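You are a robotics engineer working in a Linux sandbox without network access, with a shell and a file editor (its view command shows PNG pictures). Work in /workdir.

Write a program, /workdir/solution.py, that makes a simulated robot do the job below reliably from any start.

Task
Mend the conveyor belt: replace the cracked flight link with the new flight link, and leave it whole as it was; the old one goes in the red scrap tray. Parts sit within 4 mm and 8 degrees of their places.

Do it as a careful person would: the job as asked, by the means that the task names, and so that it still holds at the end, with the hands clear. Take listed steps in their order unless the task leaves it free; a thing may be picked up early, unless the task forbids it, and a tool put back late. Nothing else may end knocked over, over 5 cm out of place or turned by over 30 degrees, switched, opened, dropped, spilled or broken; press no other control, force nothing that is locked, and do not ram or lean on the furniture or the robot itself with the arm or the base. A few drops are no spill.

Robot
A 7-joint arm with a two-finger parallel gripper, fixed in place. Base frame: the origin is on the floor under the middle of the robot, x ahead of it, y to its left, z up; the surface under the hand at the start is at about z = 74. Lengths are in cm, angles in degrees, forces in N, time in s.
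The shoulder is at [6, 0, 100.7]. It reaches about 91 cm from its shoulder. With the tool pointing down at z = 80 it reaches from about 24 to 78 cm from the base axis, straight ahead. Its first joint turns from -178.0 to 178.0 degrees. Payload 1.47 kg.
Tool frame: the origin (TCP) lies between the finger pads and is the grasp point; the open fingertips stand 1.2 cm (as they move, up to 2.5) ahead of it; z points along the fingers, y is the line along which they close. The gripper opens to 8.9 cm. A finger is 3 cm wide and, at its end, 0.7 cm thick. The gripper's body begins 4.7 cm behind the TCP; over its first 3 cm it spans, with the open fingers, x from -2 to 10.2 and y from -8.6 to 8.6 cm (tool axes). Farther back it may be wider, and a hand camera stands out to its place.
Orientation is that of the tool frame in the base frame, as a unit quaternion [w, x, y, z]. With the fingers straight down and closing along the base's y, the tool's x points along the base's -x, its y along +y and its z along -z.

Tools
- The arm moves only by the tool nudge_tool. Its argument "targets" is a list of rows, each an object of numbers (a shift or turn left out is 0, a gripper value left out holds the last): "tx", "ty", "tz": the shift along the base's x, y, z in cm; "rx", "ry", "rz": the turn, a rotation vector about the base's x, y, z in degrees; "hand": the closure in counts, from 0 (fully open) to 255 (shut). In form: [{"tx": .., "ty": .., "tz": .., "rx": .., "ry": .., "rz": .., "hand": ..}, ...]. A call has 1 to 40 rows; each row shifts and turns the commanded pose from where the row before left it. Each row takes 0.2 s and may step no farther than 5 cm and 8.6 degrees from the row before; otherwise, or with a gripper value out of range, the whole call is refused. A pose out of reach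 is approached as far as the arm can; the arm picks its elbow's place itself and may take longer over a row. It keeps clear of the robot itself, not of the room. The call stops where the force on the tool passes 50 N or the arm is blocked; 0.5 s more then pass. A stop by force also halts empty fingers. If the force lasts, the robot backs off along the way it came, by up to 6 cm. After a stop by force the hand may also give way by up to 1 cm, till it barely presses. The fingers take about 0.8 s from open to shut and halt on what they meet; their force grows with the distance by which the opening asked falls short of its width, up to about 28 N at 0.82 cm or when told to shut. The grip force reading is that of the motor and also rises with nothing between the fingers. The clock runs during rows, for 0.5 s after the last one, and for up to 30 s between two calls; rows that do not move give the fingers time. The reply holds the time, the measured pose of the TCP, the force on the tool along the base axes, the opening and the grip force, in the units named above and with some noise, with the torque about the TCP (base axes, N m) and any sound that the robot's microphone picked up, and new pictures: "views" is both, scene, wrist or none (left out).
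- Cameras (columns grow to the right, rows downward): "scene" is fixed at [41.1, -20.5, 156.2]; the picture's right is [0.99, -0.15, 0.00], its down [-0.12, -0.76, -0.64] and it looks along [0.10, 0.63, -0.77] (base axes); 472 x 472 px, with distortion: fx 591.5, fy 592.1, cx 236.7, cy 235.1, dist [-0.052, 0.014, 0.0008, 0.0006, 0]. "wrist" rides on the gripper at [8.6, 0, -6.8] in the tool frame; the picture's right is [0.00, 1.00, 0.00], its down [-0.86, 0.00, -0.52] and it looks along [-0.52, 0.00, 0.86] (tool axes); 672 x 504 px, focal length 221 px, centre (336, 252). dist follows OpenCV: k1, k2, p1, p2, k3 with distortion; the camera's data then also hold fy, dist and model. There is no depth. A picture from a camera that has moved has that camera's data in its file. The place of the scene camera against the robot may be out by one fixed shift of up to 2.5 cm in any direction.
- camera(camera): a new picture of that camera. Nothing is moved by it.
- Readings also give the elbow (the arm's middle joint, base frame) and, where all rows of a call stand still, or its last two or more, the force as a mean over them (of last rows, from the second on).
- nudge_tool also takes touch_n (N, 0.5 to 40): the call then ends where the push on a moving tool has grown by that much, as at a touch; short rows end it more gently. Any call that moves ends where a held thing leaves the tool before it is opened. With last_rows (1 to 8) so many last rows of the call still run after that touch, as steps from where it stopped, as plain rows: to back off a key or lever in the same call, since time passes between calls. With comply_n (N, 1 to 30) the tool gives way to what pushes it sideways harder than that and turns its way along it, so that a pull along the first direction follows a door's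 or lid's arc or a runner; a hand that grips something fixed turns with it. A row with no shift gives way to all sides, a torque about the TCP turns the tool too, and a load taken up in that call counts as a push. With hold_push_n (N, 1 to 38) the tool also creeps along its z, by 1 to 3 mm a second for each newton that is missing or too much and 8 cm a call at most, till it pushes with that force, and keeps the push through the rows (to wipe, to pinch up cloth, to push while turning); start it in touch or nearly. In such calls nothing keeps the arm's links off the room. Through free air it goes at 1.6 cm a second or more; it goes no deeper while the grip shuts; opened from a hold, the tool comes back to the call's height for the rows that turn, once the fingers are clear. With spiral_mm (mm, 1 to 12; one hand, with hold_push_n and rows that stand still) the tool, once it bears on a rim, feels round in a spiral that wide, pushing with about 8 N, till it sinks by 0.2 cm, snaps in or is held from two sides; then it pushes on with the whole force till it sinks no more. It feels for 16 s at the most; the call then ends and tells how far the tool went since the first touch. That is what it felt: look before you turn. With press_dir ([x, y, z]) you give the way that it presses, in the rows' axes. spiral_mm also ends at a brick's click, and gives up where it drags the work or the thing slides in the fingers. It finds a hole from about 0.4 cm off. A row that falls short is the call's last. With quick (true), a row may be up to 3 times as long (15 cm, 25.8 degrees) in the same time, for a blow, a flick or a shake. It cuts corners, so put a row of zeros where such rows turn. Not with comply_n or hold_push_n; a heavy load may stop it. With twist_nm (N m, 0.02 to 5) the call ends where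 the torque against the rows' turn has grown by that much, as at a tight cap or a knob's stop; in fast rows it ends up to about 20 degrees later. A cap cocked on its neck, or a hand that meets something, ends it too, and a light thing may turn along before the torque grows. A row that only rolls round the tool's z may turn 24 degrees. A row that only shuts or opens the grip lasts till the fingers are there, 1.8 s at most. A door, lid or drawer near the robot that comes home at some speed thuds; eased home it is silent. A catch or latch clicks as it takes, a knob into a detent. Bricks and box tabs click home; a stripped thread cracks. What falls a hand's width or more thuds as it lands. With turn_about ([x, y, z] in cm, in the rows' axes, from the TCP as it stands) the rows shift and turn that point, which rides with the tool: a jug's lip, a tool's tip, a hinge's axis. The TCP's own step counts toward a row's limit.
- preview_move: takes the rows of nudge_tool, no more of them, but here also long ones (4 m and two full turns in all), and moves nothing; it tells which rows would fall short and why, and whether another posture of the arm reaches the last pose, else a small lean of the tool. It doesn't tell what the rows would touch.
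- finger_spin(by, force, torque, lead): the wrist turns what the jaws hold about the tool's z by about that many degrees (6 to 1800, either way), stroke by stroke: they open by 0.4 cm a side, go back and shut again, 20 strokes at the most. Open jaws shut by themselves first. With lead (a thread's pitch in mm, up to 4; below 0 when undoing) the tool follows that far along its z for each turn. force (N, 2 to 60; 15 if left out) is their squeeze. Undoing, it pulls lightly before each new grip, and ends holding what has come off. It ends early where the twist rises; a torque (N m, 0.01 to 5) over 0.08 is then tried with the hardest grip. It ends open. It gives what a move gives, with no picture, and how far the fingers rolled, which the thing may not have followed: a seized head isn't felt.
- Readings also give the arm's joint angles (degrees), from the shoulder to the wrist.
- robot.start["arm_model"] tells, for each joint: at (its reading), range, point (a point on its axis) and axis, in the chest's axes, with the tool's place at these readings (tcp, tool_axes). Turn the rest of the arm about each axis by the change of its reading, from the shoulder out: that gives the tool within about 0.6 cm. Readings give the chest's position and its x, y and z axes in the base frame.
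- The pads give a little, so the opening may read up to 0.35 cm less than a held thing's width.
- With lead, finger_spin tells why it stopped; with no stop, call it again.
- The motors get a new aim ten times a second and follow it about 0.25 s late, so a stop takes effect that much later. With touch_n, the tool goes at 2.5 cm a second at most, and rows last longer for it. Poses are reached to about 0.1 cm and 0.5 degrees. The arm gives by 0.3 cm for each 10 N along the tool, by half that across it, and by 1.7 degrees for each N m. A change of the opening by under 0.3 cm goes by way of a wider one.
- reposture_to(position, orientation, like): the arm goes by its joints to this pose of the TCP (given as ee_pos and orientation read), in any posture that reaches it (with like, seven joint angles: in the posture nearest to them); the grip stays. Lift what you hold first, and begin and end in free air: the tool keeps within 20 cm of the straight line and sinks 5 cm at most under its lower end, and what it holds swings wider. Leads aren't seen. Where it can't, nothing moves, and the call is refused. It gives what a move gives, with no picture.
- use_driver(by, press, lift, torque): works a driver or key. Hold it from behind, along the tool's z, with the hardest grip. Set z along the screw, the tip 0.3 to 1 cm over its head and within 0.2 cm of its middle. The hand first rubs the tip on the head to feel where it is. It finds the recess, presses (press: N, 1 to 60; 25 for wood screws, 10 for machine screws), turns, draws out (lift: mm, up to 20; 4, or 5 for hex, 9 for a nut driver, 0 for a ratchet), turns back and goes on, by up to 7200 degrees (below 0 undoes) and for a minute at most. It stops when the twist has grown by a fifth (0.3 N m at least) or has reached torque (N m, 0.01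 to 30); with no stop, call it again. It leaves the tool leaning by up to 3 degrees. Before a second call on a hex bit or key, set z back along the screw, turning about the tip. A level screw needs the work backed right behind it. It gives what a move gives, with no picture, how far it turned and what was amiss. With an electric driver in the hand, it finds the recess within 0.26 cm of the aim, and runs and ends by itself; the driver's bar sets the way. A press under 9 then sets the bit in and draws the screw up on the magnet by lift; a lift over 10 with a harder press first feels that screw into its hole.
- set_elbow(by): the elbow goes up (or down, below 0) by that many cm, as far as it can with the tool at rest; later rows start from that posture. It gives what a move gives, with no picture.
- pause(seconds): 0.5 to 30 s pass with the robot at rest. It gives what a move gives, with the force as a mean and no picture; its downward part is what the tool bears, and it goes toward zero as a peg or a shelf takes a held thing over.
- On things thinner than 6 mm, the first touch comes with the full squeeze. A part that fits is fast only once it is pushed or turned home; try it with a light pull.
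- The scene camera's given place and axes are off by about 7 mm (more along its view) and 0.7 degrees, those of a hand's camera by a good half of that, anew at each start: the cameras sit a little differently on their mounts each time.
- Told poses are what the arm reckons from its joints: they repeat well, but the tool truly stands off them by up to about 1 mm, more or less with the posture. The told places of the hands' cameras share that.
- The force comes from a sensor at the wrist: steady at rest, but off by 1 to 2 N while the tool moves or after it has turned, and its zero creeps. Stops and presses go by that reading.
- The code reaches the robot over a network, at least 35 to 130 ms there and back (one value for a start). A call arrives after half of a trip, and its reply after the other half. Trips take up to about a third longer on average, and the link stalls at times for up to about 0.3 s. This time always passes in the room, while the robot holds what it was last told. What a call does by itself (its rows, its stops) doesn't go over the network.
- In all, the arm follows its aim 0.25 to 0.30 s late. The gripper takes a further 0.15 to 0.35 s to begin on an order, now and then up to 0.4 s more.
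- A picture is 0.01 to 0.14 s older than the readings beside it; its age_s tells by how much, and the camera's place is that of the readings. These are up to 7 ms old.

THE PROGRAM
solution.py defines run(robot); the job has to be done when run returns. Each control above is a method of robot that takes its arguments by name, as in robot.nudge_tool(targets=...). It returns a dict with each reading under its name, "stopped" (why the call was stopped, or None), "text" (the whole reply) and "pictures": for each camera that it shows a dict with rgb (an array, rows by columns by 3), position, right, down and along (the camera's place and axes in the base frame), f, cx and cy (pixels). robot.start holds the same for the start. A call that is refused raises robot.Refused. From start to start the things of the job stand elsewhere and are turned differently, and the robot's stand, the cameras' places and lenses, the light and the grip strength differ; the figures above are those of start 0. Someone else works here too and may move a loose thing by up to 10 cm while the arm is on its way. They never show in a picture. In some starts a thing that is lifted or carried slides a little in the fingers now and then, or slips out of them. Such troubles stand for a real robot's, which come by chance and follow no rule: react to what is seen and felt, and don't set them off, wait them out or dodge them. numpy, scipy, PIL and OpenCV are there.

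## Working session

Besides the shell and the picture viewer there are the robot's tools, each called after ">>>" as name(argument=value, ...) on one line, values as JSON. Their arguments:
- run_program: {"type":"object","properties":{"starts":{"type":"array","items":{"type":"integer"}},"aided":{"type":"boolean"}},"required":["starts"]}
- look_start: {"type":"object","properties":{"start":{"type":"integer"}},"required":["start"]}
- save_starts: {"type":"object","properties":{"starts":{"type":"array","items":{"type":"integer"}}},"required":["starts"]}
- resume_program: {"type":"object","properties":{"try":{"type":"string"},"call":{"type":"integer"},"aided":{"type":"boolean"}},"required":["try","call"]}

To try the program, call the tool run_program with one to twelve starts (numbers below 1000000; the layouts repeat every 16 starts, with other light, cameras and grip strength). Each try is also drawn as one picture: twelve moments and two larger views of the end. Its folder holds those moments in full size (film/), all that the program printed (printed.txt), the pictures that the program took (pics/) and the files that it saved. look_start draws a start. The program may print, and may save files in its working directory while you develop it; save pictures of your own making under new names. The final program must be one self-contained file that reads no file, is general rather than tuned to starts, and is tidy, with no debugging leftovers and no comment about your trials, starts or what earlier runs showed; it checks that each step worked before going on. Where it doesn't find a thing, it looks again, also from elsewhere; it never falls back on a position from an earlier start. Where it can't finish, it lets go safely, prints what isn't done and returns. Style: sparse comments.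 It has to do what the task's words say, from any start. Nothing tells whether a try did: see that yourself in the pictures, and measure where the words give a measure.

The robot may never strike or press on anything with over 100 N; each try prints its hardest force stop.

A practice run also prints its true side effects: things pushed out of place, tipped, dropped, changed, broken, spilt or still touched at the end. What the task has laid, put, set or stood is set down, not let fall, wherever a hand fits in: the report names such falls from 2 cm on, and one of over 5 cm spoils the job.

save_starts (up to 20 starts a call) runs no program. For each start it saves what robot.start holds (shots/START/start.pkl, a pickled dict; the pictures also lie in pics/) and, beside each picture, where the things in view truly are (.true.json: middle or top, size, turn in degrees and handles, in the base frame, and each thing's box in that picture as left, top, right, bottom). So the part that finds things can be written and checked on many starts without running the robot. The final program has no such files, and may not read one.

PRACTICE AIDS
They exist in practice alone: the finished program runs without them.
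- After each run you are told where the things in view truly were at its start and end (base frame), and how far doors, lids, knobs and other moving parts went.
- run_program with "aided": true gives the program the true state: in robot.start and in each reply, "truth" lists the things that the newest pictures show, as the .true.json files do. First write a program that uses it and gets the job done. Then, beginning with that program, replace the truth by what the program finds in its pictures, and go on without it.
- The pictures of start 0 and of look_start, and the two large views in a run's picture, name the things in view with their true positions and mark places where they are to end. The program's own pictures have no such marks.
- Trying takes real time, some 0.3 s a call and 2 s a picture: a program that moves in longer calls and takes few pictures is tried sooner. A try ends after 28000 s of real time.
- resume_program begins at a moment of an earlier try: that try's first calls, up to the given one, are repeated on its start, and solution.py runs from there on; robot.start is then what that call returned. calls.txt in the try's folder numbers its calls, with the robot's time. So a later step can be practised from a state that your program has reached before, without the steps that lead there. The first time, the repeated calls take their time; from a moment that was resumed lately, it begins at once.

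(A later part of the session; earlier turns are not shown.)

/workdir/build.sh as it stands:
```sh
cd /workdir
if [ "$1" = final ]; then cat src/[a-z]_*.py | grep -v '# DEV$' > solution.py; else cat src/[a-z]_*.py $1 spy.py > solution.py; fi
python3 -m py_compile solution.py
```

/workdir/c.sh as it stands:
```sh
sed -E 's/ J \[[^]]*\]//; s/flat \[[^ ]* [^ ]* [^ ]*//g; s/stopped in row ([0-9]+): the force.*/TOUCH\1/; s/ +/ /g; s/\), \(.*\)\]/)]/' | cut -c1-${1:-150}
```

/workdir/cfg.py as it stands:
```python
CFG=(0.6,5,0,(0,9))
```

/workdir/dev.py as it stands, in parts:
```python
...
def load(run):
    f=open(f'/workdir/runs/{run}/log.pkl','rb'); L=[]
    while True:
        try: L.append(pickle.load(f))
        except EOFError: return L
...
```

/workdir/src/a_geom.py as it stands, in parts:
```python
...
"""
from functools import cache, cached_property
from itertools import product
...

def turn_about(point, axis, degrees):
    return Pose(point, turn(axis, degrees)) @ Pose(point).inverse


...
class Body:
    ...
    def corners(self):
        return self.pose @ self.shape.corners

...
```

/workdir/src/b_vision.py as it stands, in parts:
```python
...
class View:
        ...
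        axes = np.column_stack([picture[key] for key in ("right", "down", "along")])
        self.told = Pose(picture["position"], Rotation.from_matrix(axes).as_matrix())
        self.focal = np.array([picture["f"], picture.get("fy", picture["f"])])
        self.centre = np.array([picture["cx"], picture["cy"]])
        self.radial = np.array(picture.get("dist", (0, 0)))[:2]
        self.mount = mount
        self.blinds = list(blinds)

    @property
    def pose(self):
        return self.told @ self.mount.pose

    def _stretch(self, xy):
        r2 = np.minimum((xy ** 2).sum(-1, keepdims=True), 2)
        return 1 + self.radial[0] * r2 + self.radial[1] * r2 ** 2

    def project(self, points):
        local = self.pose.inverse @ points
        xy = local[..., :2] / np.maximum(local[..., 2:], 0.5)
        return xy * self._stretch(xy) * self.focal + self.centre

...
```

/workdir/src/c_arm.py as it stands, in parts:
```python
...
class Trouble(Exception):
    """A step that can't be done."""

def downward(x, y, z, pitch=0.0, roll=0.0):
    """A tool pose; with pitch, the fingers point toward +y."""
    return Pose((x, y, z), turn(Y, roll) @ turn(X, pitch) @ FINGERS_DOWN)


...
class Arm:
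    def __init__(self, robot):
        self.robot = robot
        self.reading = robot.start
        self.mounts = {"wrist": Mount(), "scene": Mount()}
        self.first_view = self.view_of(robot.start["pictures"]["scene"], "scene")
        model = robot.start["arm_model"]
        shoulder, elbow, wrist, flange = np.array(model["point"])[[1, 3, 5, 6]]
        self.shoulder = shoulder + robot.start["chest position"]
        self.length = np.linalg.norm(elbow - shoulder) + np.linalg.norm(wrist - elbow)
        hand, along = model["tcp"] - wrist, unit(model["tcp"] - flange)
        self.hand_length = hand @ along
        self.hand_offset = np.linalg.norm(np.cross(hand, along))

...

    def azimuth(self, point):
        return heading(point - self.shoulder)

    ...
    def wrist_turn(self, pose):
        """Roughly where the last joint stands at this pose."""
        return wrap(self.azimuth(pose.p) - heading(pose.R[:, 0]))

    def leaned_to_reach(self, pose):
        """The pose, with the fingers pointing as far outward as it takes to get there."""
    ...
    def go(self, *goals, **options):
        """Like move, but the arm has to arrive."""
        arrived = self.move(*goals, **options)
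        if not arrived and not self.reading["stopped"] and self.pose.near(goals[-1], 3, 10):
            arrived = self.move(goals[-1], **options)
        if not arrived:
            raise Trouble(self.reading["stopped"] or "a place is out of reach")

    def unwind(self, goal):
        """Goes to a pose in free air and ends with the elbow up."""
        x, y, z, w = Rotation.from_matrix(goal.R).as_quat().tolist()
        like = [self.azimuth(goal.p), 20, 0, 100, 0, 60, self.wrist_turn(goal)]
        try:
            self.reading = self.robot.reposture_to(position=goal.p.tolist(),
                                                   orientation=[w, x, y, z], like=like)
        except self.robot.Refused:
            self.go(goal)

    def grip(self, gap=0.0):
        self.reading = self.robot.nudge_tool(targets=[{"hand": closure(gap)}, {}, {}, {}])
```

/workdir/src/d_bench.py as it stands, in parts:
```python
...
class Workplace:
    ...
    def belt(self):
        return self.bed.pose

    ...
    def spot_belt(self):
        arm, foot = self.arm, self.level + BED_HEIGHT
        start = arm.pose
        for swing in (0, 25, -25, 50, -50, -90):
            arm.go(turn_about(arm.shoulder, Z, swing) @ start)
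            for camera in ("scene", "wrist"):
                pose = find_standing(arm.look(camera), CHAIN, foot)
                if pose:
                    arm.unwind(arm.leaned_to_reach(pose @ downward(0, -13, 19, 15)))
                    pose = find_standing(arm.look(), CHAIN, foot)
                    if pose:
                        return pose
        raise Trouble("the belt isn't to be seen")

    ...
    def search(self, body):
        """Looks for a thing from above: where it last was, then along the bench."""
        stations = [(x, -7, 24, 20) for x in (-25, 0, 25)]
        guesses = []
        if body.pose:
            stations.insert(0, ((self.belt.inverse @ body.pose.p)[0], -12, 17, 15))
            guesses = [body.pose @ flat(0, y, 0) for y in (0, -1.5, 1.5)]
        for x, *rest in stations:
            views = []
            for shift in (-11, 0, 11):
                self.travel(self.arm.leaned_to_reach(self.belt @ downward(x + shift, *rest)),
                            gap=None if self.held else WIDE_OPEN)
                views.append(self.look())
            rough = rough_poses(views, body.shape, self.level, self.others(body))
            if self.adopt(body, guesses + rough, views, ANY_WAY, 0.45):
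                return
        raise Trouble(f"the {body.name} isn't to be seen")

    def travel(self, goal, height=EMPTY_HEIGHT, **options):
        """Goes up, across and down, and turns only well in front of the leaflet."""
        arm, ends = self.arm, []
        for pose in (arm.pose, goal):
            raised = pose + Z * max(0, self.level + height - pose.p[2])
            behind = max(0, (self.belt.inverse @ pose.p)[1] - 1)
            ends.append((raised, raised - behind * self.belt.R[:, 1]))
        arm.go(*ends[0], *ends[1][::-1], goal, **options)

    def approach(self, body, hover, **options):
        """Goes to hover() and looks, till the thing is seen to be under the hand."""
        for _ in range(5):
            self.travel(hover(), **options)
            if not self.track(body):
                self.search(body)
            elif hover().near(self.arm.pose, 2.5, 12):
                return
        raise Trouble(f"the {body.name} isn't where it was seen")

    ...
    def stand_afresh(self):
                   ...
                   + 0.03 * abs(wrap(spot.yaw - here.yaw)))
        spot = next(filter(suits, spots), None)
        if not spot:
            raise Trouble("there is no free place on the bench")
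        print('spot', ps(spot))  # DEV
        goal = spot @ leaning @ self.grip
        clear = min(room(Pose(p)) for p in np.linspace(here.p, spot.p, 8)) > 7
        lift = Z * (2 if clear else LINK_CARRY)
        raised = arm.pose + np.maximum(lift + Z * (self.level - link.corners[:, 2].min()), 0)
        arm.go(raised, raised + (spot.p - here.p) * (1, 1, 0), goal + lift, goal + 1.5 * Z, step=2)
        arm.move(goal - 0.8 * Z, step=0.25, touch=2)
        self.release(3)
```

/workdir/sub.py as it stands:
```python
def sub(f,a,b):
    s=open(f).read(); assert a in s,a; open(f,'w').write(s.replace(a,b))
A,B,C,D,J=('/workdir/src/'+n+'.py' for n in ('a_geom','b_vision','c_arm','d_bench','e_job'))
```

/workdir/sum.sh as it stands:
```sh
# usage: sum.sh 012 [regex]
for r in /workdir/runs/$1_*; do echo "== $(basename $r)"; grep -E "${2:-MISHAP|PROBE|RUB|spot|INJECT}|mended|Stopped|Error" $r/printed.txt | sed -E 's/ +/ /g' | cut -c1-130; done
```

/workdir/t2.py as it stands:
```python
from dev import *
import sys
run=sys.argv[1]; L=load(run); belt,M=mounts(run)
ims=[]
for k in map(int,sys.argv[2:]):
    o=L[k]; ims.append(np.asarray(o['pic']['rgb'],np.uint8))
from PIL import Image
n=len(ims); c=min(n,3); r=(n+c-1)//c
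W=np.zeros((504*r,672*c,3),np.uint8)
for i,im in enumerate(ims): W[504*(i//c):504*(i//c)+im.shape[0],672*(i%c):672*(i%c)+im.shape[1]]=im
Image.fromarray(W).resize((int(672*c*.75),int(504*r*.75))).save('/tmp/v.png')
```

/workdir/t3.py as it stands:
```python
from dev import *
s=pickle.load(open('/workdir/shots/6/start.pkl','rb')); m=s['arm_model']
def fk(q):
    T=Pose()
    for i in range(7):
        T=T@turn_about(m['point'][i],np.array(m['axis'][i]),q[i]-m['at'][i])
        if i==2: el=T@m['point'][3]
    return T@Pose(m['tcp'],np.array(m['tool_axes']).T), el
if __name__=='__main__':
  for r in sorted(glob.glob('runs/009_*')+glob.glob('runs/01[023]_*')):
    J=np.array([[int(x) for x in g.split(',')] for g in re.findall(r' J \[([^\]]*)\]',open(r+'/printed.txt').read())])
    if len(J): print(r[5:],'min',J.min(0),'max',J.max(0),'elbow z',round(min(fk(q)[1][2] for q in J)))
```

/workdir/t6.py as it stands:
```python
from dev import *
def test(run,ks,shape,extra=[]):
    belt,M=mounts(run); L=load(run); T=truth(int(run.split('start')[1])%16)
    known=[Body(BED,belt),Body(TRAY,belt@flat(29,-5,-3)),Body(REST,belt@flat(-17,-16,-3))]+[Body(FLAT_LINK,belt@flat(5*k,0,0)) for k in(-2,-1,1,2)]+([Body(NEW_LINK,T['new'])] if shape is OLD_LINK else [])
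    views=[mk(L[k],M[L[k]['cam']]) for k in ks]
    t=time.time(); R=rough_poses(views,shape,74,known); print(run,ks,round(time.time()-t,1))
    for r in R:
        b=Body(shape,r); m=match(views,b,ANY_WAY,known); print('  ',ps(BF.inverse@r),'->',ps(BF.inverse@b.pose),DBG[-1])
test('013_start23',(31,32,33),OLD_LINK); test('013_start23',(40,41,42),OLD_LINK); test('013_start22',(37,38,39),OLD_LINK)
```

>>> resume_program(try="013_start22", call=12)

```text
start 22: the program ran to its end; ended at 19 s after 2 calls; force stops 0; side effects: none; picture: runs/014_start22/film.png
truly, at the start (base frame, cm): flat belt link middle [32.5, 46.7, 77.9], turned -45.0 degrees; flat belt link middle [36.0, 43.1, 77.9], turned -45.0 degrees; flat belt link middle [43.1, 36.1, 77.9], turned -45.0 degrees; flat belt link middle [46.7, 32.5, 77.9], turned -45.0 degrees; new flight link middle [14.2, 59.4, 76.7], turned -174.0 degrees; white hinge rod middle [33.5, 44.2, 77.8], turned -45.0 degrees; white hinge rod middle [37.1, 40.6, 77.8], turned -45.0 degrees; white hinge rod middle [40.6, 37.1, 77.8], turned -45.0 degrees; white hinge rod middle [44.1, 33.5, 77.8], turned -45.0 degrees; cracked flight link middle [39.6, 39.6, 79.7], turned -45.0 degrees; scrap tray top [56.6, 15.6, 74.4], turned -45.0 degrees; rod rest middle [16.2, 40.3, 75.1], turned -45.0 degrees; belt leaflet middle [49.6, 61.3, 87.3], turned -33.0 degrees
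truly, at the end (base frame, cm): flat belt link middle [32.5, 46.7, 77.9], turned -45.0 degrees; flat belt link middle [36.0, 43.1, 77.9], turned -45.0 degrees; flat belt link middle [43.1, 36.1, 77.9], turned -45.0 degrees; flat belt link middle [46.7, 32.5, 77.9], turned -45.0 degrees; new flight link middle [14.2, 59.4, 76.7], turned -174.0 degrees; white hinge rod middle [33.5, 44.2, 77.8], turned -45.0 degrees; white hinge rod middle [37.1, 40.6, 77.8], turned -45.0 degrees; white hinge rod middle [40.6, 37.1, 77.8], turned -45.0 degrees; white hinge rod middle [44.1, 33.5, 77.8], turned -45.0 degrees; cracked flight link middle [39.6, 39.6, 79.7], turned -45.0 degrees; scrap tray top [56.6, 15.6, 74.4], turned -45.0 degrees; rod rest middle [16.2, 40.3, 75.1], turned -45.0 degrees; belt leaflet middle [49.6, 61.3, 87.3], turned -33.0 degrees; red scrap tray middle [56.6, 15.6, 76.0], turned -45.0 degrees
[160.0, -25.6, -105.0, 123.3, -31.4, 53.9, 28.1] [20.78, 0.01, 126.49] [36.18, 36.29, 87.03] 17.2
[167.8, -17.1, -114.9, 124.2, -20.7, 50.1, 20.4] [17.5, 2.4, 128.09] [36.13, 36.31, 87.03] 18.3 20.7, 50.1, 20.4]
elbow: [17.5, 2.4, 128.09]
out of reach, approached as far as the arm can: row 1
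chest position: [-0.01, 0.01, 100.69]
chest axes: [[1.0, 0.0, 0.0], [0.0, 1.0, 0.0], [0.0, 0.0, 1.0]]
[167.7, -17.1, -114.8, 124.3, -20.7, 50.1, 20.5] [17.5, 2.4, 128.09] [36.15, 36.28, 87.03] 19.3 20.7, 50.1, 20.5]
elbow: [17.5, 2.4, 128.09]
out of reach, approached as far as the arm can: row 1
chest position: [-0.01, 0.01, 100.69]
chest axes: [[1.0, 0.0, 0.0], [0.0, 1.0, 0.0], [0.0, 0.0, 1.0]]
```

```bash
cd /workdir && python3 - <<'E'
from sub import *
s=open(C).read(); i=s.index("    def unwind"); j=s.index("    def grip(")
s=s[:i]+'''    def unwind(self):
        """Brings the elbow back in line with the hand, which has to be in free air."""
        like = np.array(self.reading["joint angles"])
        like[::2] = self.azimuth(self.pose.p), 0, 0, self.wrist_turn(self.pose)
        with suppress(self.robot.Refused):
            self.reading = self.robot.reposture_to(position=self.reading["ee_pos"],
                                                   orientation=self.reading["orientation"],
                                                   like=like.tolist())

'''+s[j:]
open(C,'w').write(s)
sub(A,"from functools","from contextlib import suppress\nfrom functools")
sub(C,'''    def azimuth(self''','''    @property
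    def wound_up(self):
        return abs(self.reading["joint angles"][2]) > 45

    def azimuth(self''')
sub(C,'''def downward(''','''class OutOfReach(Trouble):
    """A move that fell short without touching anything."""


def downward(''')
sub(C,'''        if not arrived:
            raise Trouble(self.reading["stopped"] or "a place is out of reach")
''','''        if self.reading["stopped"]:
            raise Trouble(self.reading["stopped"])
        if not arrived:
            raise OutOfReach("a place is out of reach")
''')
sub(C,'''        self.mounts = {''','''        self.home = self.pose
        self.mounts = {''')
sub(D,'''        start = arm.pose
        for swing in (0, 25, -25, 50, -50, -90):
            arm.go(turn_about(arm.shoulder, Z, swing) @ start)
''','''        for swing in (0, 25, -25, 50, -50, -90):
            arm.go(raised(arm.pose, arm.home.p[2]), turn_about(arm.shoulder, Z, swing) @ arm.home)
''')
sub(D,"arm.unwind(arm.leaned_to_reach(pose @ downward(0, -13, 19, 15)))","arm.go(arm.leaned_to_reach(pose @ downward(0, -10, 19, 15)))")
s=open(D).read(); i=s.index("    def travel"); j=s.index("    def approach(")
s=s[:i]+'''    def way_out(self, pose, height):
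        """From a pose up to a height over the bench, and on till well in front of the leaflet."""
        above = raised(pose, self.level + height)
        return above, above - max(0, (self.belt.inverse @ pose.p)[1] - 1) * self.belt.R[:, 1]

    def travel(self, goal, height=EMPTY_HEIGHT, **options):
        arm = self.arm
        if arm.wound_up and not self.held:
            arm.go(*self.way_out(arm.pose, 25))
            arm.unwind()
        arm.go(*self.way_out(arm.pose, height), *self.way_out(goal, height)[::-1], goal, **options)

'''+s[j:]
open(D,'w').write(s)
sub(D,'''                self.travel(self.arm.leaned_to_reach(self.belt @ downward(x + shift, *rest)),
                            gap=None if self.held else WIDE_OPEN)
''','''                with suppress(OutOfReach):
                    self.travel(self.arm.leaned_to_reach(self.belt @ downward(x + shift, *rest)),
                                gap=None if self.held else WIDE_OPEN)
''')
sub(D,"""        raised = arm.pose + np.maximum(lift + Z * (self.level - link.corners[:, 2].min()), 0)
        arm.go(raised, raised + (spot.p""","""        above = arm.pose + np.maximum(lift + Z * (self.level - link.corners[:, 2].min()), 0)
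        arm.go(above, above + (spot.p""")
sub(A,'''def turn_about(''','''def raised(pose, z):
    return pose + Z * max(0, z - pose.p[2])


def turn_about(''')
E
echo 'CFG=(0.9,2,1,(0,1))' > cfg.py; ./build.sh cfg.py
```

```text
(no output)
```

>>> run_program(starts=[22,23,1,3,4,8,11,13], aided=true)

```text
start 22: the program ran to its end; ended at 242 s after 119 calls; force stops 0; side effects: none; picture: runs/015_start22/film.png
truly, at the start (base frame, cm): flat belt link middle [32.5, 46.7, 77.9], turned -45.0 degrees; flat belt link middle [36.0, 43.1, 77.9], turned -45.0 degrees; flat belt link middle [43.1, 36.1, 77.9], turned -45.0 degrees; flat belt link middle [46.7, 32.5, 77.9], turned -45.0 degrees; new flight link middle [14.2, 59.4, 76.7], turned -174.0 degrees; white hinge rod middle [33.5, 44.2, 77.8], turned -45.0 degrees; white hinge rod middle [37.1, 40.6, 77.8], turned -45.0 degrees; white hinge rod middle [40.6, 37.1, 77.8], turned -45.0 degrees; white hinge rod middle [44.1, 33.5, 77.8], turned -45.0 degrees; cracked flight link middle [39.6, 39.6, 79.7], turned -45.0 degrees; scrap tray top [56.6, 15.6, 74.4], turned -45.0 degrees; rod rest middle [16.2, 40.3, 75.1], turned -45.0 degrees; belt leaflet middle [49.6, 61.3, 87.3], turned -33.0 degrees
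truly, at the end (base frame, cm): flat belt link middle [32.5, 46.7, 77.9], turned -45.0 degrees; flat belt link middle [36.0, 43.1, 77.9], turned -45.0 degrees; flat belt link middle [43.2, 36.0, 77.9], turned -45.0 degrees; flat belt link middle [46.7, 32.5, 77.9], turned -45.0 degrees; new flight link middle [14.2, 59.4, 76.7], turned -174.0 degrees; white hinge rod middle [33.5, 44.1, 77.8], turned -45.0 degrees; white hinge rod middle [14.7, 41.9, 75.9], turned -45.0 degrees; white hinge rod middle [17.8, 38.8, 75.9], turned -45.0 degrees; white hinge rod middle [44.1, 33.5, 77.8], turned -45.0 degrees; cracked flight link middle [50.9, 23.5, 76.9], turned -45.0 degrees; scrap tray top [56.9, 15.6, 74.4], turned -45.0 degrees; red scrap tray middle [56.9, 15.6, 76.0], turned -45.0 degrees; belt leaflet middle [49.6, 61.3, 87.3], turned -33.0 degrees; rod rest middle [16.2, 40.3, 75.1], turned -45.0 degrees

start 23: the program ran to its end; ended at 309 s after 162 calls; force stops 0; side effects: none; picture: runs/015_start23/film.png
truly, at the start (base frame, cm): flat belt link middle [36.0, 57.3, 77.9], turned -45.0 degrees; flat belt link middle [39.6, 53.8, 77.9], turned -45.0 degrees; flat belt link middle [46.7, 46.7, 77.9], turned -45.0 degrees; flat belt link middle [50.2, 43.2, 77.9], turned -45.0 degrees; new flight link middle [27.8, 72.4, 76.7], turned -91.0 degrees; white hinge rod middle [37.0, 54.8, 77.8], turned -45.0 degrees; white hinge rod middle [40.6, 51.2, 77.8], turned -45.0 degrees; white hinge rod middle [44.1, 47.7, 77.8], turned -45.0 degrees; white hinge rod middle [47.7, 44.2, 77.8], turned -45.0 degrees; cracked flight link middle [43.1, 50.2, 79.7], turned -45.0 degrees; scrap tray top [60.1, 26.2, 74.4], turned -45.0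 degrees; red scrap tray middle [60.1, 26.2, 76.0], turned -45.0 degrees
truly, at the end (base frame, cm): flat belt link middle [36.1, 57.3, 77.9], turned -45.0 degrees; flat belt link middle [39.7, 53.7, 77.9], turned -45.0 degrees; flat belt link middle [46.8, 46.6, 77.9], turned -45.0 degrees; flat belt link middle [50.2, 43.1, 77.9], turned -45.0 degrees; new flight link middle [43.2, 50.2, 79.7], turned -45.0 degrees; white hinge rod middle [37.1, 54.7, 77.8], turned -45.0 degrees; white hinge rod middle [40.7, 51.2, 77.8], turned -45.0 degrees; white hinge rod middle [44.2, 47.7, 77.8], turned -45.0 degrees; white hinge rod middle [47.7, 44.1, 77.8], turned -45.0 degrees; cracked flight link middle [59.5, 26.0, 77.1], turned -45.0 degrees; scrap tray top [60.4, 25.8, 74.4], turned -46.0 degrees; rod rest middle [19.8, 50.9, 75.1], turned -45.0 degrees; red scrap tray middle [60.4, 25.8, 76.0], turned -46.0 degrees; belt leaflet middle [69.1, 68.1, 87.3], turned -31.0 degrees

start 1: the program ran to its end; ended at 372 s after 179 calls; force stops 0; side effects: none; picture: runs/015_start1/film.png
truly, at the start (base frame, cm): flat belt link middle [43.1, 36.1, 77.9], turned -45.0 degrees; flat belt link middle [46.7, 32.5, 77.9], turned -45.0 degrees; flat belt link middle [53.7, 25.5, 77.9], turned -45.0 degrees; flat belt link middle [57.3, 21.9, 77.9], turned -45.0 degrees; new flight link middle [35.2, 60.7, 76.7], turned 122.0 degrees; white hinge rod middle [44.1, 33.5, 77.8], turned -45.0 degrees; white hinge rod middle [47.7, 30.0, 77.8], turned -45.0 degrees; white hinge rod middle [51.2, 26.5, 77.8], turned -45.0 degrees; white hinge rod middle [54.7, 22.9, 77.8], turned -45.0 degrees; cracked flight link middle [50.2, 29.0, 79.7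], turned -45.0 degrees; scrap tray top [67.2, 5.0, 74.4], turned -45.0 degrees; red scrap tray middle [67.2, 5.0, 76.0], turned -45.0 degrees; rod rest middle [26.9, 29.7, 75.1], turned -45.0 degrees
truly, at the end (base frame, cm): flat belt link middle [43.1, 36.1, 77.9], turned -45.0 degrees; flat belt link middle [46.6, 32.5, 77.9], turned -45.0 degrees; flat belt link middle [53.8, 25.5, 77.9], turned -44.0 degrees; flat belt link middle [57.3, 21.9, 77.9], turned -45.0 degrees; new flight link middle [35.2, 60.7, 76.7], turned 122.0 degrees; white hinge rod middle [44.1, 33.5, 77.8], turned -45.0 degrees; white hinge rod middle [25.3, 31.3, 75.9], turned -44.0 degrees; white hinge rod middle [28.3, 28.4, 75.9], turned -44.0 degrees; white hinge rod middle [54.8, 22.9, 77.8], turned -44.0 degrees; cracked flight link middle [60.9, 14.1, 77.9], turned -47.0 degrees; scrap tray top [65.3, 8.1, 74.4], turned -47.0 degrees; red scrap tray middle [65.3, 8.1, 76.0], turned -47.0 degrees; belt leaflet middle [70.6, 43.8, 87.3], turned -55.0 degrees; rod rest middle [26.9, 29.7, 75.1], turned -45.0 degrees

start 3: the program ran to its end; ended at 303 s after 154 calls; force stops 0; side effects: none; picture: runs/015_start3/film.png
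truly, at the start (base frame, cm): flat belt link middle [50.2, 50.2, 77.9], turned -45.0 degrees; flat belt link middle [53.7, 46.7, 77.9], turned -45.0 degrees; flat belt link middle [60.8, 39.6, 77.9], turned -45.0 degrees; flat belt link middle [64.3, 36.1, 77.9], turned -45.0 degrees; new flight link middle [40.5, 67.8, 76.7], turned -171.0 degrees; white hinge rod middle [51.2, 47.7, 77.8], turned -45.0 degrees; white hinge rod middle [54.7, 44.2, 77.8], turned -45.0 degrees; white hinge rod middle [58.3, 40.6, 77.8], turned -45.0 degrees; white hinge rod middle [61.8, 37.1, 77.8], turned -45.0 degrees; cracked flight link middle [57.3, 43.2, 79.7], turned -45.0 degrees; scrap tray top [74.2, 19.1, 74.4], turned -45.0 degrees; rod rest middle [33.9, 43.9, 75.1], turned -45.0 degrees; red scrap tray middle [74.2, 19.1, 76.0], turned -45.0 degrees
truly, at the end (base frame, cm): flat belt link middle [50.2, 50.2, 77.9], turned -45.0 degrees; flat belt link middle [53.8, 46.6, 77.9], turned -45.0 degrees; flat belt link middle [60.9, 39.5, 77.9], turned -45.0 degrees; flat belt link middle [64.4, 36.0, 77.9], turned -45.0 degrees; new flight link middle [57.4, 43.1, 79.7], turned -44.0 degrees; white hinge rod middle [51.3, 47.7, 77.9], turned -45.0 degrees; white hinge rod middle [54.9, 44.1, 77.8], turned -44.0 degrees; white hinge rod middle [58.4, 40.5, 77.8], turned -45.0 degrees; white hinge rod middle [61.9, 37.0, 77.8], turned -45.0 degrees; cracked flight link middle [74.3, 17.8, 77.1], turned -61.0 degrees; scrap tray top [75.7, 17.5, 74.4], turned -46.0 degrees; rod rest middle [33.9, 43.9, 75.1], turned -45.0 degrees; red scrap tray middle [75.7, 17.5, 76.0], turned -46.0 degrees; belt leaflet middle [84.8, 60.3, 87.3], turned -57.0 degrees

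start 4: the program ran to its end; ended at 197 s after 102 calls; force stops 0; side effects: none; picture: runs/015_start4/film.png
truly, at the start (base frame, cm): flat belt link middle [43.1, 57.3, 77.9], turned -45.0 degrees; flat belt link middle [46.6, 53.8, 77.9], turned -45.0 degrees; flat belt link middle [53.7, 46.7, 77.9], turned -45.0 degrees; flat belt link middle [57.3, 43.2, 77.9], turned -45.0 degrees; new flight link middle [39.2, 75.4, 76.7], turned 81.0 degrees; white hinge rod middle [44.1, 54.8, 77.8], turned -45.0 degrees; white hinge rod middle [47.7, 51.2, 77.8], turned -45.0 degrees; white hinge rod middle [51.2, 47.7, 77.8], turned -45.0 degrees; white hinge rod middle [54.7, 44.2, 77.8], turned -45.0 degrees; cracked flight link middle [50.2, 50.2, 79.7], turned -45.0 degrees; scrap tray top [67.2, 26.2, 74.4], turned -45.0 degrees; red scrap tray middle [67.2, 26.2, 76.0], turned -45.0 degrees
truly, at the end (base frame, cm): flat belt link middle [43.1, 57.3, 77.9], turned -45.0 degrees; flat belt link middle [46.6, 53.7, 77.9], turned -46.0 degrees; flat belt link middle [53.6, 46.7, 77.9], turned -45.0 degrees; flat belt link middle [57.3, 43.1, 77.9], turned -45.0 degrees; new flight link middle [39.2, 75.4, 76.7], turned 81.0 degrees; white hinge rod middle [44.1, 54.8, 77.8], turned -46.0 degrees; white hinge rod middle [25.4, 52.4, 75.9], turned -45.0 degrees; white hinge rod middle [28.3, 49.5, 75.9], turned -45.0 degrees; white hinge rod middle [54.7, 44.2, 77.8], turned -45.0 degrees; cracked flight link middle [61.0, 35.0, 78.0], turned -48.0 degrees; scrap tray top [67.4, 26.0, 74.4], turned -47.0 degrees; red scrap tray middle [67.4, 26.0, 76.0], turned -47.0 degrees; belt leaflet middle [76.6, 58.5, 87.3], turned -49.0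 degrees

start 8: the program ran to its end; ended at 244 s after 126 calls; force stops 0; side effects: none; picture: runs/015_start8/film.png
truly, at the start (base frame, cm): flat belt link middle [46.7, 39.6, 77.9], turned -45.0 degrees; flat belt link middle [50.2, 36.1, 77.9], turned -45.0 degrees; flat belt link middle [57.3, 29.0, 77.9], turned -45.0 degrees; flat belt link middle [60.8, 25.5, 77.9], turned -45.0 degrees; new flight link middle [37.1, 57.0, 76.7], turned -105.0 degrees; white hinge rod middle [47.7, 37.1, 77.8], turned -45.0 degrees; white hinge rod middle [51.2, 33.6, 77.8], turned -45.0 degrees; white hinge rod middle [54.7, 30.0, 77.8], turned -45.0 degrees; white hinge rod middle [58.3, 26.5, 77.8], turned -45.0 degrees; cracked flight link middle [53.7, 32.5, 79.7], turned -45.0 degrees; scrap tray top [70.7, 8.5, 74.4], turned -45.0 degrees; rod rest middle [30.4, 33.2, 75.1], turned -45.0 degrees
truly, at the end (base frame, cm): flat belt link middle [46.7, 39.6, 77.9], turned -44.0 degrees; flat belt link middle [50.4, 36.0, 77.9], turned -45.0 degrees; flat belt link middle [57.4, 28.9, 77.9], turned -45.0 degrees; flat belt link middle [60.8, 25.4, 77.9], turned -45.0 degrees; new flight link middle [53.9, 32.5, 79.7], turned -45.0 degrees; white hinge rod middle [47.8, 37.0, 77.8], turned -44.0 degrees; white hinge rod middle [51.4, 33.5, 77.8], turned -45.0 degrees; white hinge rod middle [54.9, 29.9, 77.8], turned -45.0 degrees; white hinge rod middle [58.4, 26.4, 77.8], turned -45.0 degrees; cracked flight link middle [69.8, 8.7, 77.1], turned -45.0 degrees; scrap tray top [70.7, 8.5, 74.4], turned -45.0 degrees; rod rest middle [30.4, 33.3, 75.1], turned -45.0 degrees; red scrap tray middle [70.7, 8.5, 76.0], turned -45.0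 degrees; belt leaflet middle [75.0, 53.2, 87.3], turned -61.0 degrees

start 11: the program ran to its end; ended at 262 s after 131 calls; force stops 0; side effects: none; picture: runs/015_start11/film.png
truly, at the start (base frame, cm): flat belt link middle [43.1, 43.2, 77.9], turned -45.0 degrees; flat belt link middle [46.7, 39.6, 77.9], turned -45.0 degrees; flat belt link middle [53.7, 32.5, 77.9], turned -45.0 degrees; flat belt link middle [57.3, 29.0, 77.9], turned -45.0 degrees; new flight link middle [30.1, 57.2, 76.7], turned -72.0 degrees; white hinge rod middle [44.1, 40.6, 77.8], turned -45.0 degrees; white hinge rod middle [47.7, 37.1, 77.8], turned -45.0 degrees; white hinge rod middle [51.2, 33.6, 77.8], turned -45.0 degrees; white hinge rod middle [54.7, 30.0, 77.8], turned -45.0 degrees; cracked flight link middle [50.2, 36.1, 79.7], turned -45.0 degrees; scrap tray top [67.2, 12.0, 74.4], turned -45.0 degrees; red scrap tray middle [67.2, 12.0, 76.0], turned -45.0 degrees
truly, at the end (base frame, cm): flat belt link middle [43.2, 43.1, 77.9], turned -44.0 degrees; flat belt link middle [46.8, 39.5, 77.9], turned -45.0 degrees; flat belt link middle [53.8, 32.5, 77.9], turned -45.0 degrees; flat belt link middle [57.3, 29.0, 77.9], turned -45.0 degrees; new flight link middle [50.3, 36.0, 79.7], turned -45.0 degrees; white hinge rod middle [44.2, 40.6, 77.8], turned -45.0 degrees; white hinge rod middle [47.8, 37.0, 77.8], turned -45.0 degrees; white hinge rod middle [51.3, 33.5, 77.8], turned -45.0 degrees; white hinge rod middle [54.8, 30.0, 77.8], turned -45.0 degrees; cracked flight link middle [65.2, 13.7, 78.3], turned -45.0 degrees; scrap tray top [67.4, 11.8, 74.4], turned -45.0 degrees; rod rest middle [26.9, 36.8, 75.1], turned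 -45.0 degrees; red scrap tray middle [67.4, 11.8, 76.0], turned -45.0 degrees; belt leaflet middle [74.8, 53.8, 87.3], turned -50.0 degrees

start 13: the program ran to its end; ended at 241 s after 128 calls; force stops 0; side effects: none; picture: runs/015_start13/film.png
truly, at the start (base frame, cm): flat belt link middle [39.6, 39.6, 77.9], turned -45.0 degrees; flat belt link middle [43.1, 36.1, 77.9], turned -45.0 degrees; flat belt link middle [50.2, 29.0, 77.9], turned -45.0 degrees; flat belt link middle [53.7, 25.5, 77.9], turned -45.0 degrees; new flight link middle [24.4, 55.5, 76.7], turned 34.0 degrees; white hinge rod middle [40.6, 37.1, 77.8], turned -45.0 degrees; white hinge rod middle [44.1, 33.5, 77.8], turned -45.0 degrees; white hinge rod middle [47.7, 30.0, 77.8], turned -45.0 degrees; white hinge rod middle [51.2, 26.5, 77.8], turned -45.0 degrees; cracked flight link middle [46.7, 32.5, 79.7], turned -45.0 degrees; scrap tray top [63.6, 8.5, 74.4], turned -45.0 degrees; rod rest middle [23.3, 33.2, 75.1], turned -45.0 degrees; red scrap tray middle [63.6, 8.5, 76.0], turned -45.0 degrees
truly, at the end (base frame, cm): flat belt link middle [39.6, 39.6, 77.9], turned -45.0 degrees; flat belt link middle [43.2, 36.1, 77.9], turned -45.0 degrees; flat belt link middle [50.2, 29.1, 77.9], turned -45.0 degrees; flat belt link middle [53.7, 25.5, 77.9], turned -45.0 degrees; new flight link middle [46.7, 32.6, 79.7], turned -45.0 degrees; white hinge rod middle [40.6, 37.1, 77.8], turned -45.0 degrees; white hinge rod middle [44.2, 33.6, 77.8], turned -45.0 degrees; white hinge rod middle [47.7, 30.1, 77.8], turned -45.0 degrees; white hinge rod middle [51.2, 26.5, 77.8], turned -45.0 degrees; cracked flight link middle [62.7, 8.6,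 77.1], turned -45.0 degrees; scrap tray top [63.6, 8.5, 74.4], turned -45.0 degrees; rod rest middle [23.3, 33.3, 75.1], turned -45.0 degrees; red scrap tray middle [63.6, 8.5, 76.0], turned -45.0 degrees; belt leaflet middle [70.7, 51.4, 87.3], turned -57.0 degrees
```

```bash
cd /workdir && ./sum.sh 015; for s in 22 1 4; do echo "=== $s"; awk '/INJECT/,0' runs/015_start$s/printed.txt | grep -vE "pic [0-9]+ wrist *$|g 8.8" | ./c.sh 150 | head -36; done
```

```text
== 015_start1
MISHAP the cracked link has slipped out
INJECT 7 15 0.0
MISHAP the held thing left the tool
MISHAP something is in the way of the cracked link
spot [27.24 38.25 74.03] [0. 0. 0.84]
INJECT 0 23 0.0
MISHAP the held thing left the tool
MISHAP the cracked link sits askew in the fingers
Stopped: the cracked link sits askew in the fingers. Not done: put the cracked link in the scrap tray; set the new link in the bel
== 015_start11
INJECT 1 15 0.0
MISHAP the held thing left the tool
INJECT 8 15 0.0
MISHAP the held thing left the tool
The belt is mended.
== 015_start13
INJECT 0 7 0.8
spot [ 9.86 37.99 73.98] [0. 0. 0.04]
INJECT 3 17 0.0
MISHAP the held thing left the tool
The belt is mended.
== 015_start22
INJECT 0 2 0.0
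MISHAP the held thing left the tool
INJECT 7 15 0.0
MISHAP the held thing left the tool
MISHAP something is in the way of the cracked link
MISHAP something is in the way of the cracked link
MISHAP something is in the way of the cracked link
Stopped: something is in the way of the cracked link. Not done: put the cracked link in the scrap tray; set the new link in the be
== 015_start23
INJECT 8 15 0.0
MISHAP the held thing left the tool
INJECT 1 7 0.0
MISHAP the held thing left the tool
spot [-35.01 62.67 73.88] [ 0. 0. -47.15]
The belt is mended.
== 015_start3
INJECT 7 15 0.0
MISHAP the held thing left the tool
INJECT 0 11 0.0
MISHAP the held thing left the tool
spot [-17. 70.95 74.02] [ -0. -0. -125.62]
The belt is mended.
== 015_start4
INJECT 6 15 0.0
MISHAP the held thing left the tool
MISHAP something is in the way of the cracked link
MISHAP something is in the way of the cracked link
MISHAP something is in the way of the cracked link
MISHAP something is in the way of the cracked link
Stopped: something is in the way of the cracked link. Not done: put the cracked link in the scrap tray; set the new link in the be
== 015_start8
INJECT 0 7 0.8
spot [15.1 42.93 73.93] [0. 0. 0.78]
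INJECT 6 17 0.0
MISHAP the held thing left the tool
The belt is mended.
=== 22
INJECT 0 2 0.0
 #50 t92.9 [-0.04, 55.89, 85.11] F [-0.3, 0.1, -0.3] g 0.0 the held thing left the tool 
MISHAP the held thing left the tool
 #51 t94.8 [-0.04, 55.9, 85.11] F [0.1, -0.1, -0.1] g 1.19 
 #52 t96.2 [-0.01, 55.97, 89.07] F [0.1, -0.4, -0.3] g 1.19 
 #54 pic 19 wrist crack[-0.07, 55.93, 79.7]y0t0
adopt cracked link [(0.82, 0.0)] [-0.11 55.86 76.99] [-0.18 -0.05 0.28]
 #59 t115.0 [-0.14, 55.93, 86.85] F [-0.1, -0.0, -0.2] g 3.59 
adopt cracked link [(0.8, 0.0)] [-0.11 55.88 76.96] [-0.17 0.01 0.26]
grasp cracked link [-0. 0. 4.8] [0. 0. 0.]
 #61 t116.4 [-0.08, 55.88, 85.71] F [0.4, 0.2, -0.2] g 3.59 
 #62 t119.0 [-0.13, 55.85, 81.73] F [0.3, -0.1, 0.0] g 3.59 
 #63 t121.1 [-0.13, 55.85, 81.73] F [0.1, -0.2, 0.0] g 0.81 
 #64 t123.2 [-0.11, 55.83, 84.58] F [-0.1, 0.1, -1.1] g 0.81 
 #65 pic 23 wrist crack[-0.07, 55.93, 82.5]y0t0
adopt cracked link [(0.59, 0.01)] [-0.04 55.82 79.8 ] [-0.6 0.1 0.24]
held [-0.07 -0.04 4.78] [ 0.05 -0.25 0.3 ]
 #66 t124.9 [-0.15, 55.9, 85.07] F [-0.1, -0.1, -1.1] g 0.81 
INJECT 7 15 0.0
 #68 t129.9 [28.1, 50.02, 83.91] F [-0.1, -0.1, -0.2] g 0.0 the held thing left the tool 
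MISHAP the held thing left the tool
 #69 t131.7 [28.1, 50.02, 83.91] F [-0.2, -0.1, 0.1] g 1.19 
 #70 t133.2 [28.06, 50.05, 87.93] F [0.1, -0.1, -0.3] g 1.19 
 #72 pic 24 wrist crack[19.37, 52.61, 76.9]y0t6 red s[29.06, 50.98, 76.0]y0t0
adopt cracked link [(0.39, 0.17)] None
adopt cracked link [(0.31, 0.0)] None
adopt cracked link [(0.82, 0.02)] [19.06 52.52 74.24] [-0.2 5.15 -0.39]
 #89 t183.4 [19.84, 52.59, 83.99] F [-0.0, 0.4, 0.0] g 3.56 
adopt cracked link [(0.74, 0.04)] [19.07 52.52 74.21] [-0.2 5.25 0.02]
grasp cracked link [-0. -0. 4.8] [0. 0. 0.]
 #91 t184.8 [19.86, 52.5, 82.94] F [-0.1, 0.2, -0.3] g 3.56 
 #92 t187.3 [19.66, 52.58, 79.93] F [-0.4, 0.1, 0.2] g 3.56 TOUCH9
MISHAP something is in the way of the cracked link
 #93 t189.1 [19.66, 52.58, 79.93] F [-0.5, 0.1, -0.1] g 4.75 
 #94 t190.6 [20.04, 52.62, 83.92] F [0.0, 0.0, 0.0] g 4.75 
 #96 pic 34 wrist red s[29.13, 51.05, 76.0]y0t0
=== 1
INJECT 7 15 0.0
 #68 t127.8 [43.14, 50.85, 84.12] F [-0.0, 0.1, 0.3] g 0.0 the held thing left the tool 
MISHAP the held thing left the tool
 #69 t129.7 [43.14, 50.85, 84.12] F [0.0, 0.0, 0.2] g 1.2 
 #70 t131.1 [43.1, 50.83, 88.1] F [-0.0, 0.1, 0.2] g 1.2 
 #72 pic 24 wrist crack[33.23, 53.32, 78.0]y-3t53
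adopt cracked link [(0.47, 0.04)] None
adopt cracked link [(0.35, 0.03)] None
adopt cracked link [(0.65, 0.04)] [31.13 53.68 76.6 ] [ 0.41 53.23 -1.61]
 #91 t182.5 [38.16, 52.95, 82.87] F [0.6, 0.1, 0.0] g 3.6 
adopt cracked link [(0.59, 0.05)] [31.23 53.52 76.43] [ 0.55 53.17 -1.4 ]
grasp cracked link [-0. -0. 4.92] [ 8. 0. -0.]
 #93 t183.7 [38.4, 52.83, 81.81] F [0.4, -0.1, 0.5] g 3.6 
 #94 t185.8 [36.46, 53.16, 80.46] F [-0.8, 0.4, 2.0] g 3.68 TOUCH8
MISHAP something is in the way of the cracked link
 #95 t187.7 [36.44, 53.19, 80.42] F [-0.8, 1.1, 2.5] g 4.96 
 #96 t189.1 [39.65, 52.52, 82.69] F [-0.1, 0.1, 0.2] g 4.89 
 #98 pic 34 wrist red s[42.85, 51.48, 76.0]y3t0
adopt cracked link [(0.49, 0.05)] None
adopt cracked link [(0.74, 0.14)] [31.04 53.99 76.77] [ 0.26 56.81 -2.78]
 #113 t231.4 [38.33, 53.2, 83.14] F [-0.1, 0.2, 0.1] g 3.64 
adopt cracked link [(0.47, 0.11)] None
adopt cracked link [(0.49, 0.05)] None
adopt cracked link [(0.67, 0.15)] [30.86 54.01 76.93] [-0.06 57.53 -3.89]
 #131 t274.5 [38.13, 53.19, 83.21] F [0.2, -0.1, -0.2] g 3.64 
adopt cracked link [(0.48, 0.1)] [31.14 53.57 76.45] [ 1.17 57.5 -1.71]
grasp cracked link [-0.11 -0. 5.28] [15.99 -5.96 0.84]
 #133 t276.0 [38.54, 52.18, 81.8] F [-0.0, 0.3, 0.1] g 3.64 
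 #134 t278.5 [35.54, 53.47, 79.42] F [0.3, 0.1, 0.4] g 3.64 
 #135 t280.5 [35.54, 53.64, 79.98] F [-0.9, 0.1, 8.8] g 0.76 
 #136 t282.4 [35.5, 53.48, 82.17] F [0.0, -0.3, -2.5] g 0.8 
 #137 t283.6 [35.56, 53.56, 82.82] F [0.1, 0.1, -2.1] g 0.8 
 #138 pic 48 wrist crack[33.16, 53.39, 81.0]y-1t53 red s[40.23, 51.83, 80.4]y1t15
adopt cracked link [(0.56, 0.05)] [31.13 53.39 79.35] [-1.06 51.7 0.45]
held [0.02 0.07 5.63] [19.15 -0.1 -0.5 ]
spot [27.24 38.25 74.03] [0. 0. 0.84]
=== 4
INJECT 6 15 0.0
 #51 t92.5 [27.98, 65.2, 83.91] F [-0.3, 0.3, -0.1] g 0.0 the held thing left the tool 
MISHAP the held thing left the tool
 #52 t94.2 [27.98, 65.2, 83.91] F [-0.2, 0.2, -0.3] g 1.2 
 #53 t95.6 [27.99, 65.18, 87.94] F [-0.0, 0.3, -0.1] g 1.2 
 #55 pic 19 wrist crack[18.38, 67.88, 78.0]y-3t52
adopt cracked link [(0.58, 0.04)] [16.13 68.23 76.28] [ 1.46 54.99 -3.39]
 #60 t114.6 [23.04, 67.29, 83.39] F [-0.5, 0.1, -0.6] g 3.56 
adopt cracked link [(0.54, 0.05)] [16.14 68.14 76.26] [ 1.25 54.94 -3.81]
grasp cracked link [-0.19 0. 5.35] [ 7.97 -11.98 0.84]
 #62 t115.8 [23.1, 67.22, 82.42] F [-0.4, 0.2, -0.6] g 3.56 
 #63 t117.7 [21.82, 67.57, 81.09] F [-0.6, 0.4, 1.2] g 3.53 TOUCH7
MISHAP something is in the way of the cracked link
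 #64 t119.5 [21.9, 67.48, 81.16] F [-0.1, 0.8, 2.3] g 4.73 
 #65 t120.9 [24.45, 66.77, 83.93] F [-0.1, -0.1, 0.1] g 4.73 
 #67 pic 23 wrist red s[29.77, 65.83, 76.0]y-1t0
adopt cracked link [(0.61, 0.05)] [16.26 68.14 76.24] [ 1.11 51.48 -3.55]
 #72 t139.3 [23.16, 67.2, 82.79] F [0.0, -0.1, -0.2] g 3.61 
adopt cracked link [(0.62, 0.04)] [16.24 68.12 76.25] [ 1.37 51.49 -2.99]
grasp cracked link [0. 0. 4.92] [ 8. -0. -0.]
 #74 t140.5 [23.14, 67.15, 81.75] F [-0.1, -0.2, -0.3] g 3.61 
 #75 t142.0 [22.44, 67.44, 81.45] F [-0.8, 0.5, 1.7] g 3.56 TOUCH4
MISHAP something is in the way of the cracked link
 #76 t143.7 [22.64, 67.37, 81.43] F [0.1, 1.1, 2.8] g 4.79 
 #77 t145.1 [25.59, 66.64, 83.77] F [0.1, 0.0, -0.1] g 4.76 
 #79 pic 27 wrist red s[29.84, 65.9, 76.0]y-1t0
adopt cracked link [(0.64, 0.05)] [16.24 68.13 76.26] [ 1.09 51.91 -3.5 ]
 #84 t165.1 [23.16, 67.22, 82.77] F [-0.1, -0.3, 0.3] g 3.56 
adopt cracked link [(0.64, 0.04)] [16.23 68.13 76.24] [ 1.32 51.82 -3.09]
grasp cracked link [0. 0. 4.92] [ 8. -0. -0.]
 #86 t166.3 [23.18, 67.19, 81.68] F [-0.3, 0.1, 0.1] g 3.56 
 #87 t167.8 [22.53, 67.43, 81.35] F [0.4, 0.2, 0.2] g 3.56 TOUCH5
MISHAP something is in the way of the cracked link
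 #88 t169.6 [22.61, 67.35, 81.34] F [0.2, 0.2, 2.0] g 4.76 
 #89 t170.9 [25.57, 66.61, 83.73] F [0.2, 0.4, 0.1] g 4.76 
 #91 pic 31 wrist red s[29.42, 66.33, 76.0]y0t0
```

```bash
cd /workdir && python3 t2.py 015_start4 19 20 22; ls runs/015_start4/film; grep -B14 -m1 "slipped out" runs/015_start1/printed.txt | ./c.sh
```

```text
00_0s.png
01_7s.png
02_28s.png
03_40s.png
04_53s.png
05_65s.png
06_84s.png
07_99s.png
08_121s.png
09_139s.png
10_174s.png
11_197s.png
 #41 t77.3 [0.11, 33.35, 77.81] F [-0.2, -0.2, 0.2] g 2.48 
 #42 t78.6 [0.09, 33.31, 81.81] F [0.3, 0.0, -0.1] g 2.48 
 #43 pic 16 wrist white[-0.07, 40.09, 75.9]y1t90
adopt hinge rod [(0.96, 0.01)] [ 0.03 35.21 75.95] [0.02 0. 1.86]
STEP put the cracked link in the scrap tray
 #44 t82.6 [14.96, 56.08, 86.85] F [0.1, -0.4, 0.2] g 3.56 
 #45 pic 17 wrist 
adopt cracked link [(0.91, 0.0)] [15. 56.01 77.01] [-0.05 -0.03 1.65]
grasp cracked link [0. 0. 4.8] [0. 0. 0.]
 #46 t83.8 [14.96, 56.02, 85.75] F [-0.0, 0.1, 0.3] g 3.56 
 #47 t86.4 [15.03, 56.07, 81.79] F [-0.1, 0.1, 0.0] g 3.56 
 #48 t88.3 [15.03, 56.07, 81.8] F [-0.1, 0.2, -0.2] g 0.8 
 #49 t90.3 [15.04, 56.08, 84.83] F [-0.4, 0.1, 2.5] g 0.0 
 #50 pic 18 wrist white[22.56, 54.94, 77.8]y1t90 crack[14.99, 56.0, 79.7]y2t0
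MISHAP the cracked link has slipped out
```

View /tmp/v.png

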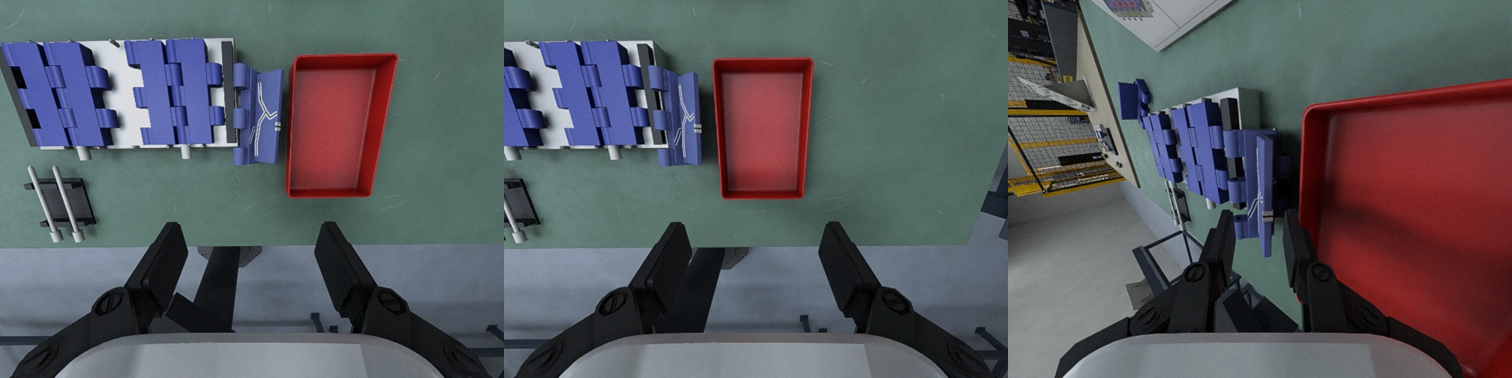

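```bash
cd /workdir && python3 -c "
import json
for t in json.load(open('shots/6/pics/000_scene.true.json'))['things']+json.load(open('shots/1/pics/000_scene.true.json'))['things']:
    if 'tray' in t['name'] or 'rest' in t['name']: print(t)
"; awk '/#92 /,0' runs/015_start22/printed.txt | grep -vE "pic [0-9]+ wrist *$|g 8.8" | sed -E 's/ J \[[^]]*\]//' | cut -c1-160; python3 t2.py 015_start22 24 25 33; grep "adopt scrap" runs/015_start22/printed.txt runs/012*/printed.txt
```

```text
{'name': 'scrap tray', 'top': [56.6, 15.6, 74.4], 'size': [12.4, 18.4], 'yaw': -45.0}
{'name': 'rod rest', 'centre': [16.2, 40.3, 75.1], 'size': [8.0, 9.0, 2.2], 'yaw': -45.0, 'tilt': 0, 'foot_top_z': [74.0, 76.2], 'box': [162, 199, 205, 234]}
{'name': 'scrap tray', 'top': [67.2, 5.0, 74.4], 'size': [12.4, 18.4], 'yaw': -45.0}
{'name': 'red scrap tray', 'centre': [67.2, 5.0, 76.0], 'size': [13.0, 19.0, 4.0], 'yaw': -45.0, 'tilt': 0, 'foot_top_z': [74.0, 78.0], 'box': [242, 147, 333, 215]}
{'name': 'rod rest', 'centre': [26.9, 29.7, 75.1], 'size': [8.0, 9.0, 2.2], 'yaw': -45.0, 'tilt': 0, 'foot_top_z': [74.0, 76.2], 'box': [219, 333, 279, 392]}
  #92 t187.3 [19.66, 52.58, 79.93] F [-0.4, 0.1, 0.2] g 3.56 stopped in row 9: the force on the tool changed by as much a 
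MISHAP something is in the way of the cracked link
  #93 t189.1 [19.66, 52.58, 79.93] F [-0.5, 0.1, -0.1] g 4.75  
  #94 t190.6 [20.04, 52.62, 83.92] F [0.0, 0.0, 0.0] g 4.75  
  #96 pic 34 wrist red s[29.13, 51.05, 76.0]y0t0
adopt cracked link [(0.8, 0.04), (0.8, 0.04), (0.39, 0.1)] [19.   52.52 74.23] [ 0.02  5.51 -0.34]
  #101 t208.2 [19.85, 52.53, 83.88] F [0.1, -0.1, 0.1] g 3.59  
adopt cracked link [(0.76, 0.04)] [19.06 52.55 74.2 ] [-0.06  5.57 -0.23]
grasp cracked link [0.  0.  4.8] [0. 0. 0.]
  #103 t209.6 [19.93, 52.52, 83.04] F [-0.1, -0.2, 0.0] g 3.59  
  #104 t212.0 [19.68, 52.57, 79.95] F [-0.7, 0.1, 0.4] g 3.59 stopped in row 9: the force on the tool changed by as much a 
MISHAP something is in the way of the cracked link
  #105 t213.9 [19.68, 52.57, 79.95] F [-0.4, 0.2, 0.1] g 4.81  
  #106 t215.3 [20.06, 52.59, 83.92] F [-0.1, -0.0, -0.2] g 4.81  
  #108 pic 38 wrist red s[29.2, 51.12, 76.0]y0t0
adopt cracked link [(0.8, 0.04), (0.8, 0.04), (0.4, 0.12)] [19.   52.52 74.27] [-0.02  5.6  -0.31]
  #113 t233.2 [19.83, 52.52, 84.07] F [-0.3, -0.1, -0.1] g 3.65  
adopt cracked link [(0.74, 0.04)] [19.08 52.55 74.23] [-0.09  5.6  -0.19]
grasp cracked link [0.  0.  4.8] [0. 0. 0.]
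  #115 t234.6 [20.0, 52.53, 83.0] F [-0.1, 0.1, -0.2] g 3.65  
  #116 t237.0 [19.66, 52.58, 79.96] F [-0.4, -0.1, 0.7] g 3.65 stopped in row 9: the force on the tool changed by as much a 
MISHAP something is in the way of the cracked link
  #117 t238.8 [19.66, 52.58, 79.96] F [-0.1, 0.1, 0.1] g 4.83  
  #118 t240.3 [20.01, 52.57, 83.9] F [0.2, -0.1, 0.1] g 4.83  
Stopped: something is in the way of the cracked link. Not done: put the cracked link in the scrap tray; set the new link in the belt; push the right hinge rod h
  #119 t241.7 [20.03, 52.56, 91.93] F [0.1, -0.1, 0.2] g 4.83  
                                                                                                                                                                
runs/012_start1/printed.txt:adopt scrap tray [(0.96, 0.0)] [43.97 51.27 73.99] [0.01 0.03 0.08]
runs/012_start10/printed.txt:adopt scrap tray [(0.96, 0.0)] [34.02 66.16 73.97] [-0.01  0.   -0.08]
runs/012_start12/printed.txt:adopt scrap tray [(0.96, 0.0)] [28.94 61.19 73.84] [-0.03  0.02 -0.03]
runs/012_start13/printed.txt:adopt scrap tray [(0.96, 0.0)] [38.88 51.17 73.95] [-0.03  0.02 -0.01]
runs/012_start2/printed.txt:adopt scrap tray [(0.96, 0.0)] [33.99 61.16 73.98] [ 0.    0.02 -0.08]
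runs/012_start9/printed.txt:adopt scrap tray [(0.96, 0.0)] [38.99 56.22 73.98] [ 0.03  0.02 -0.24]
```

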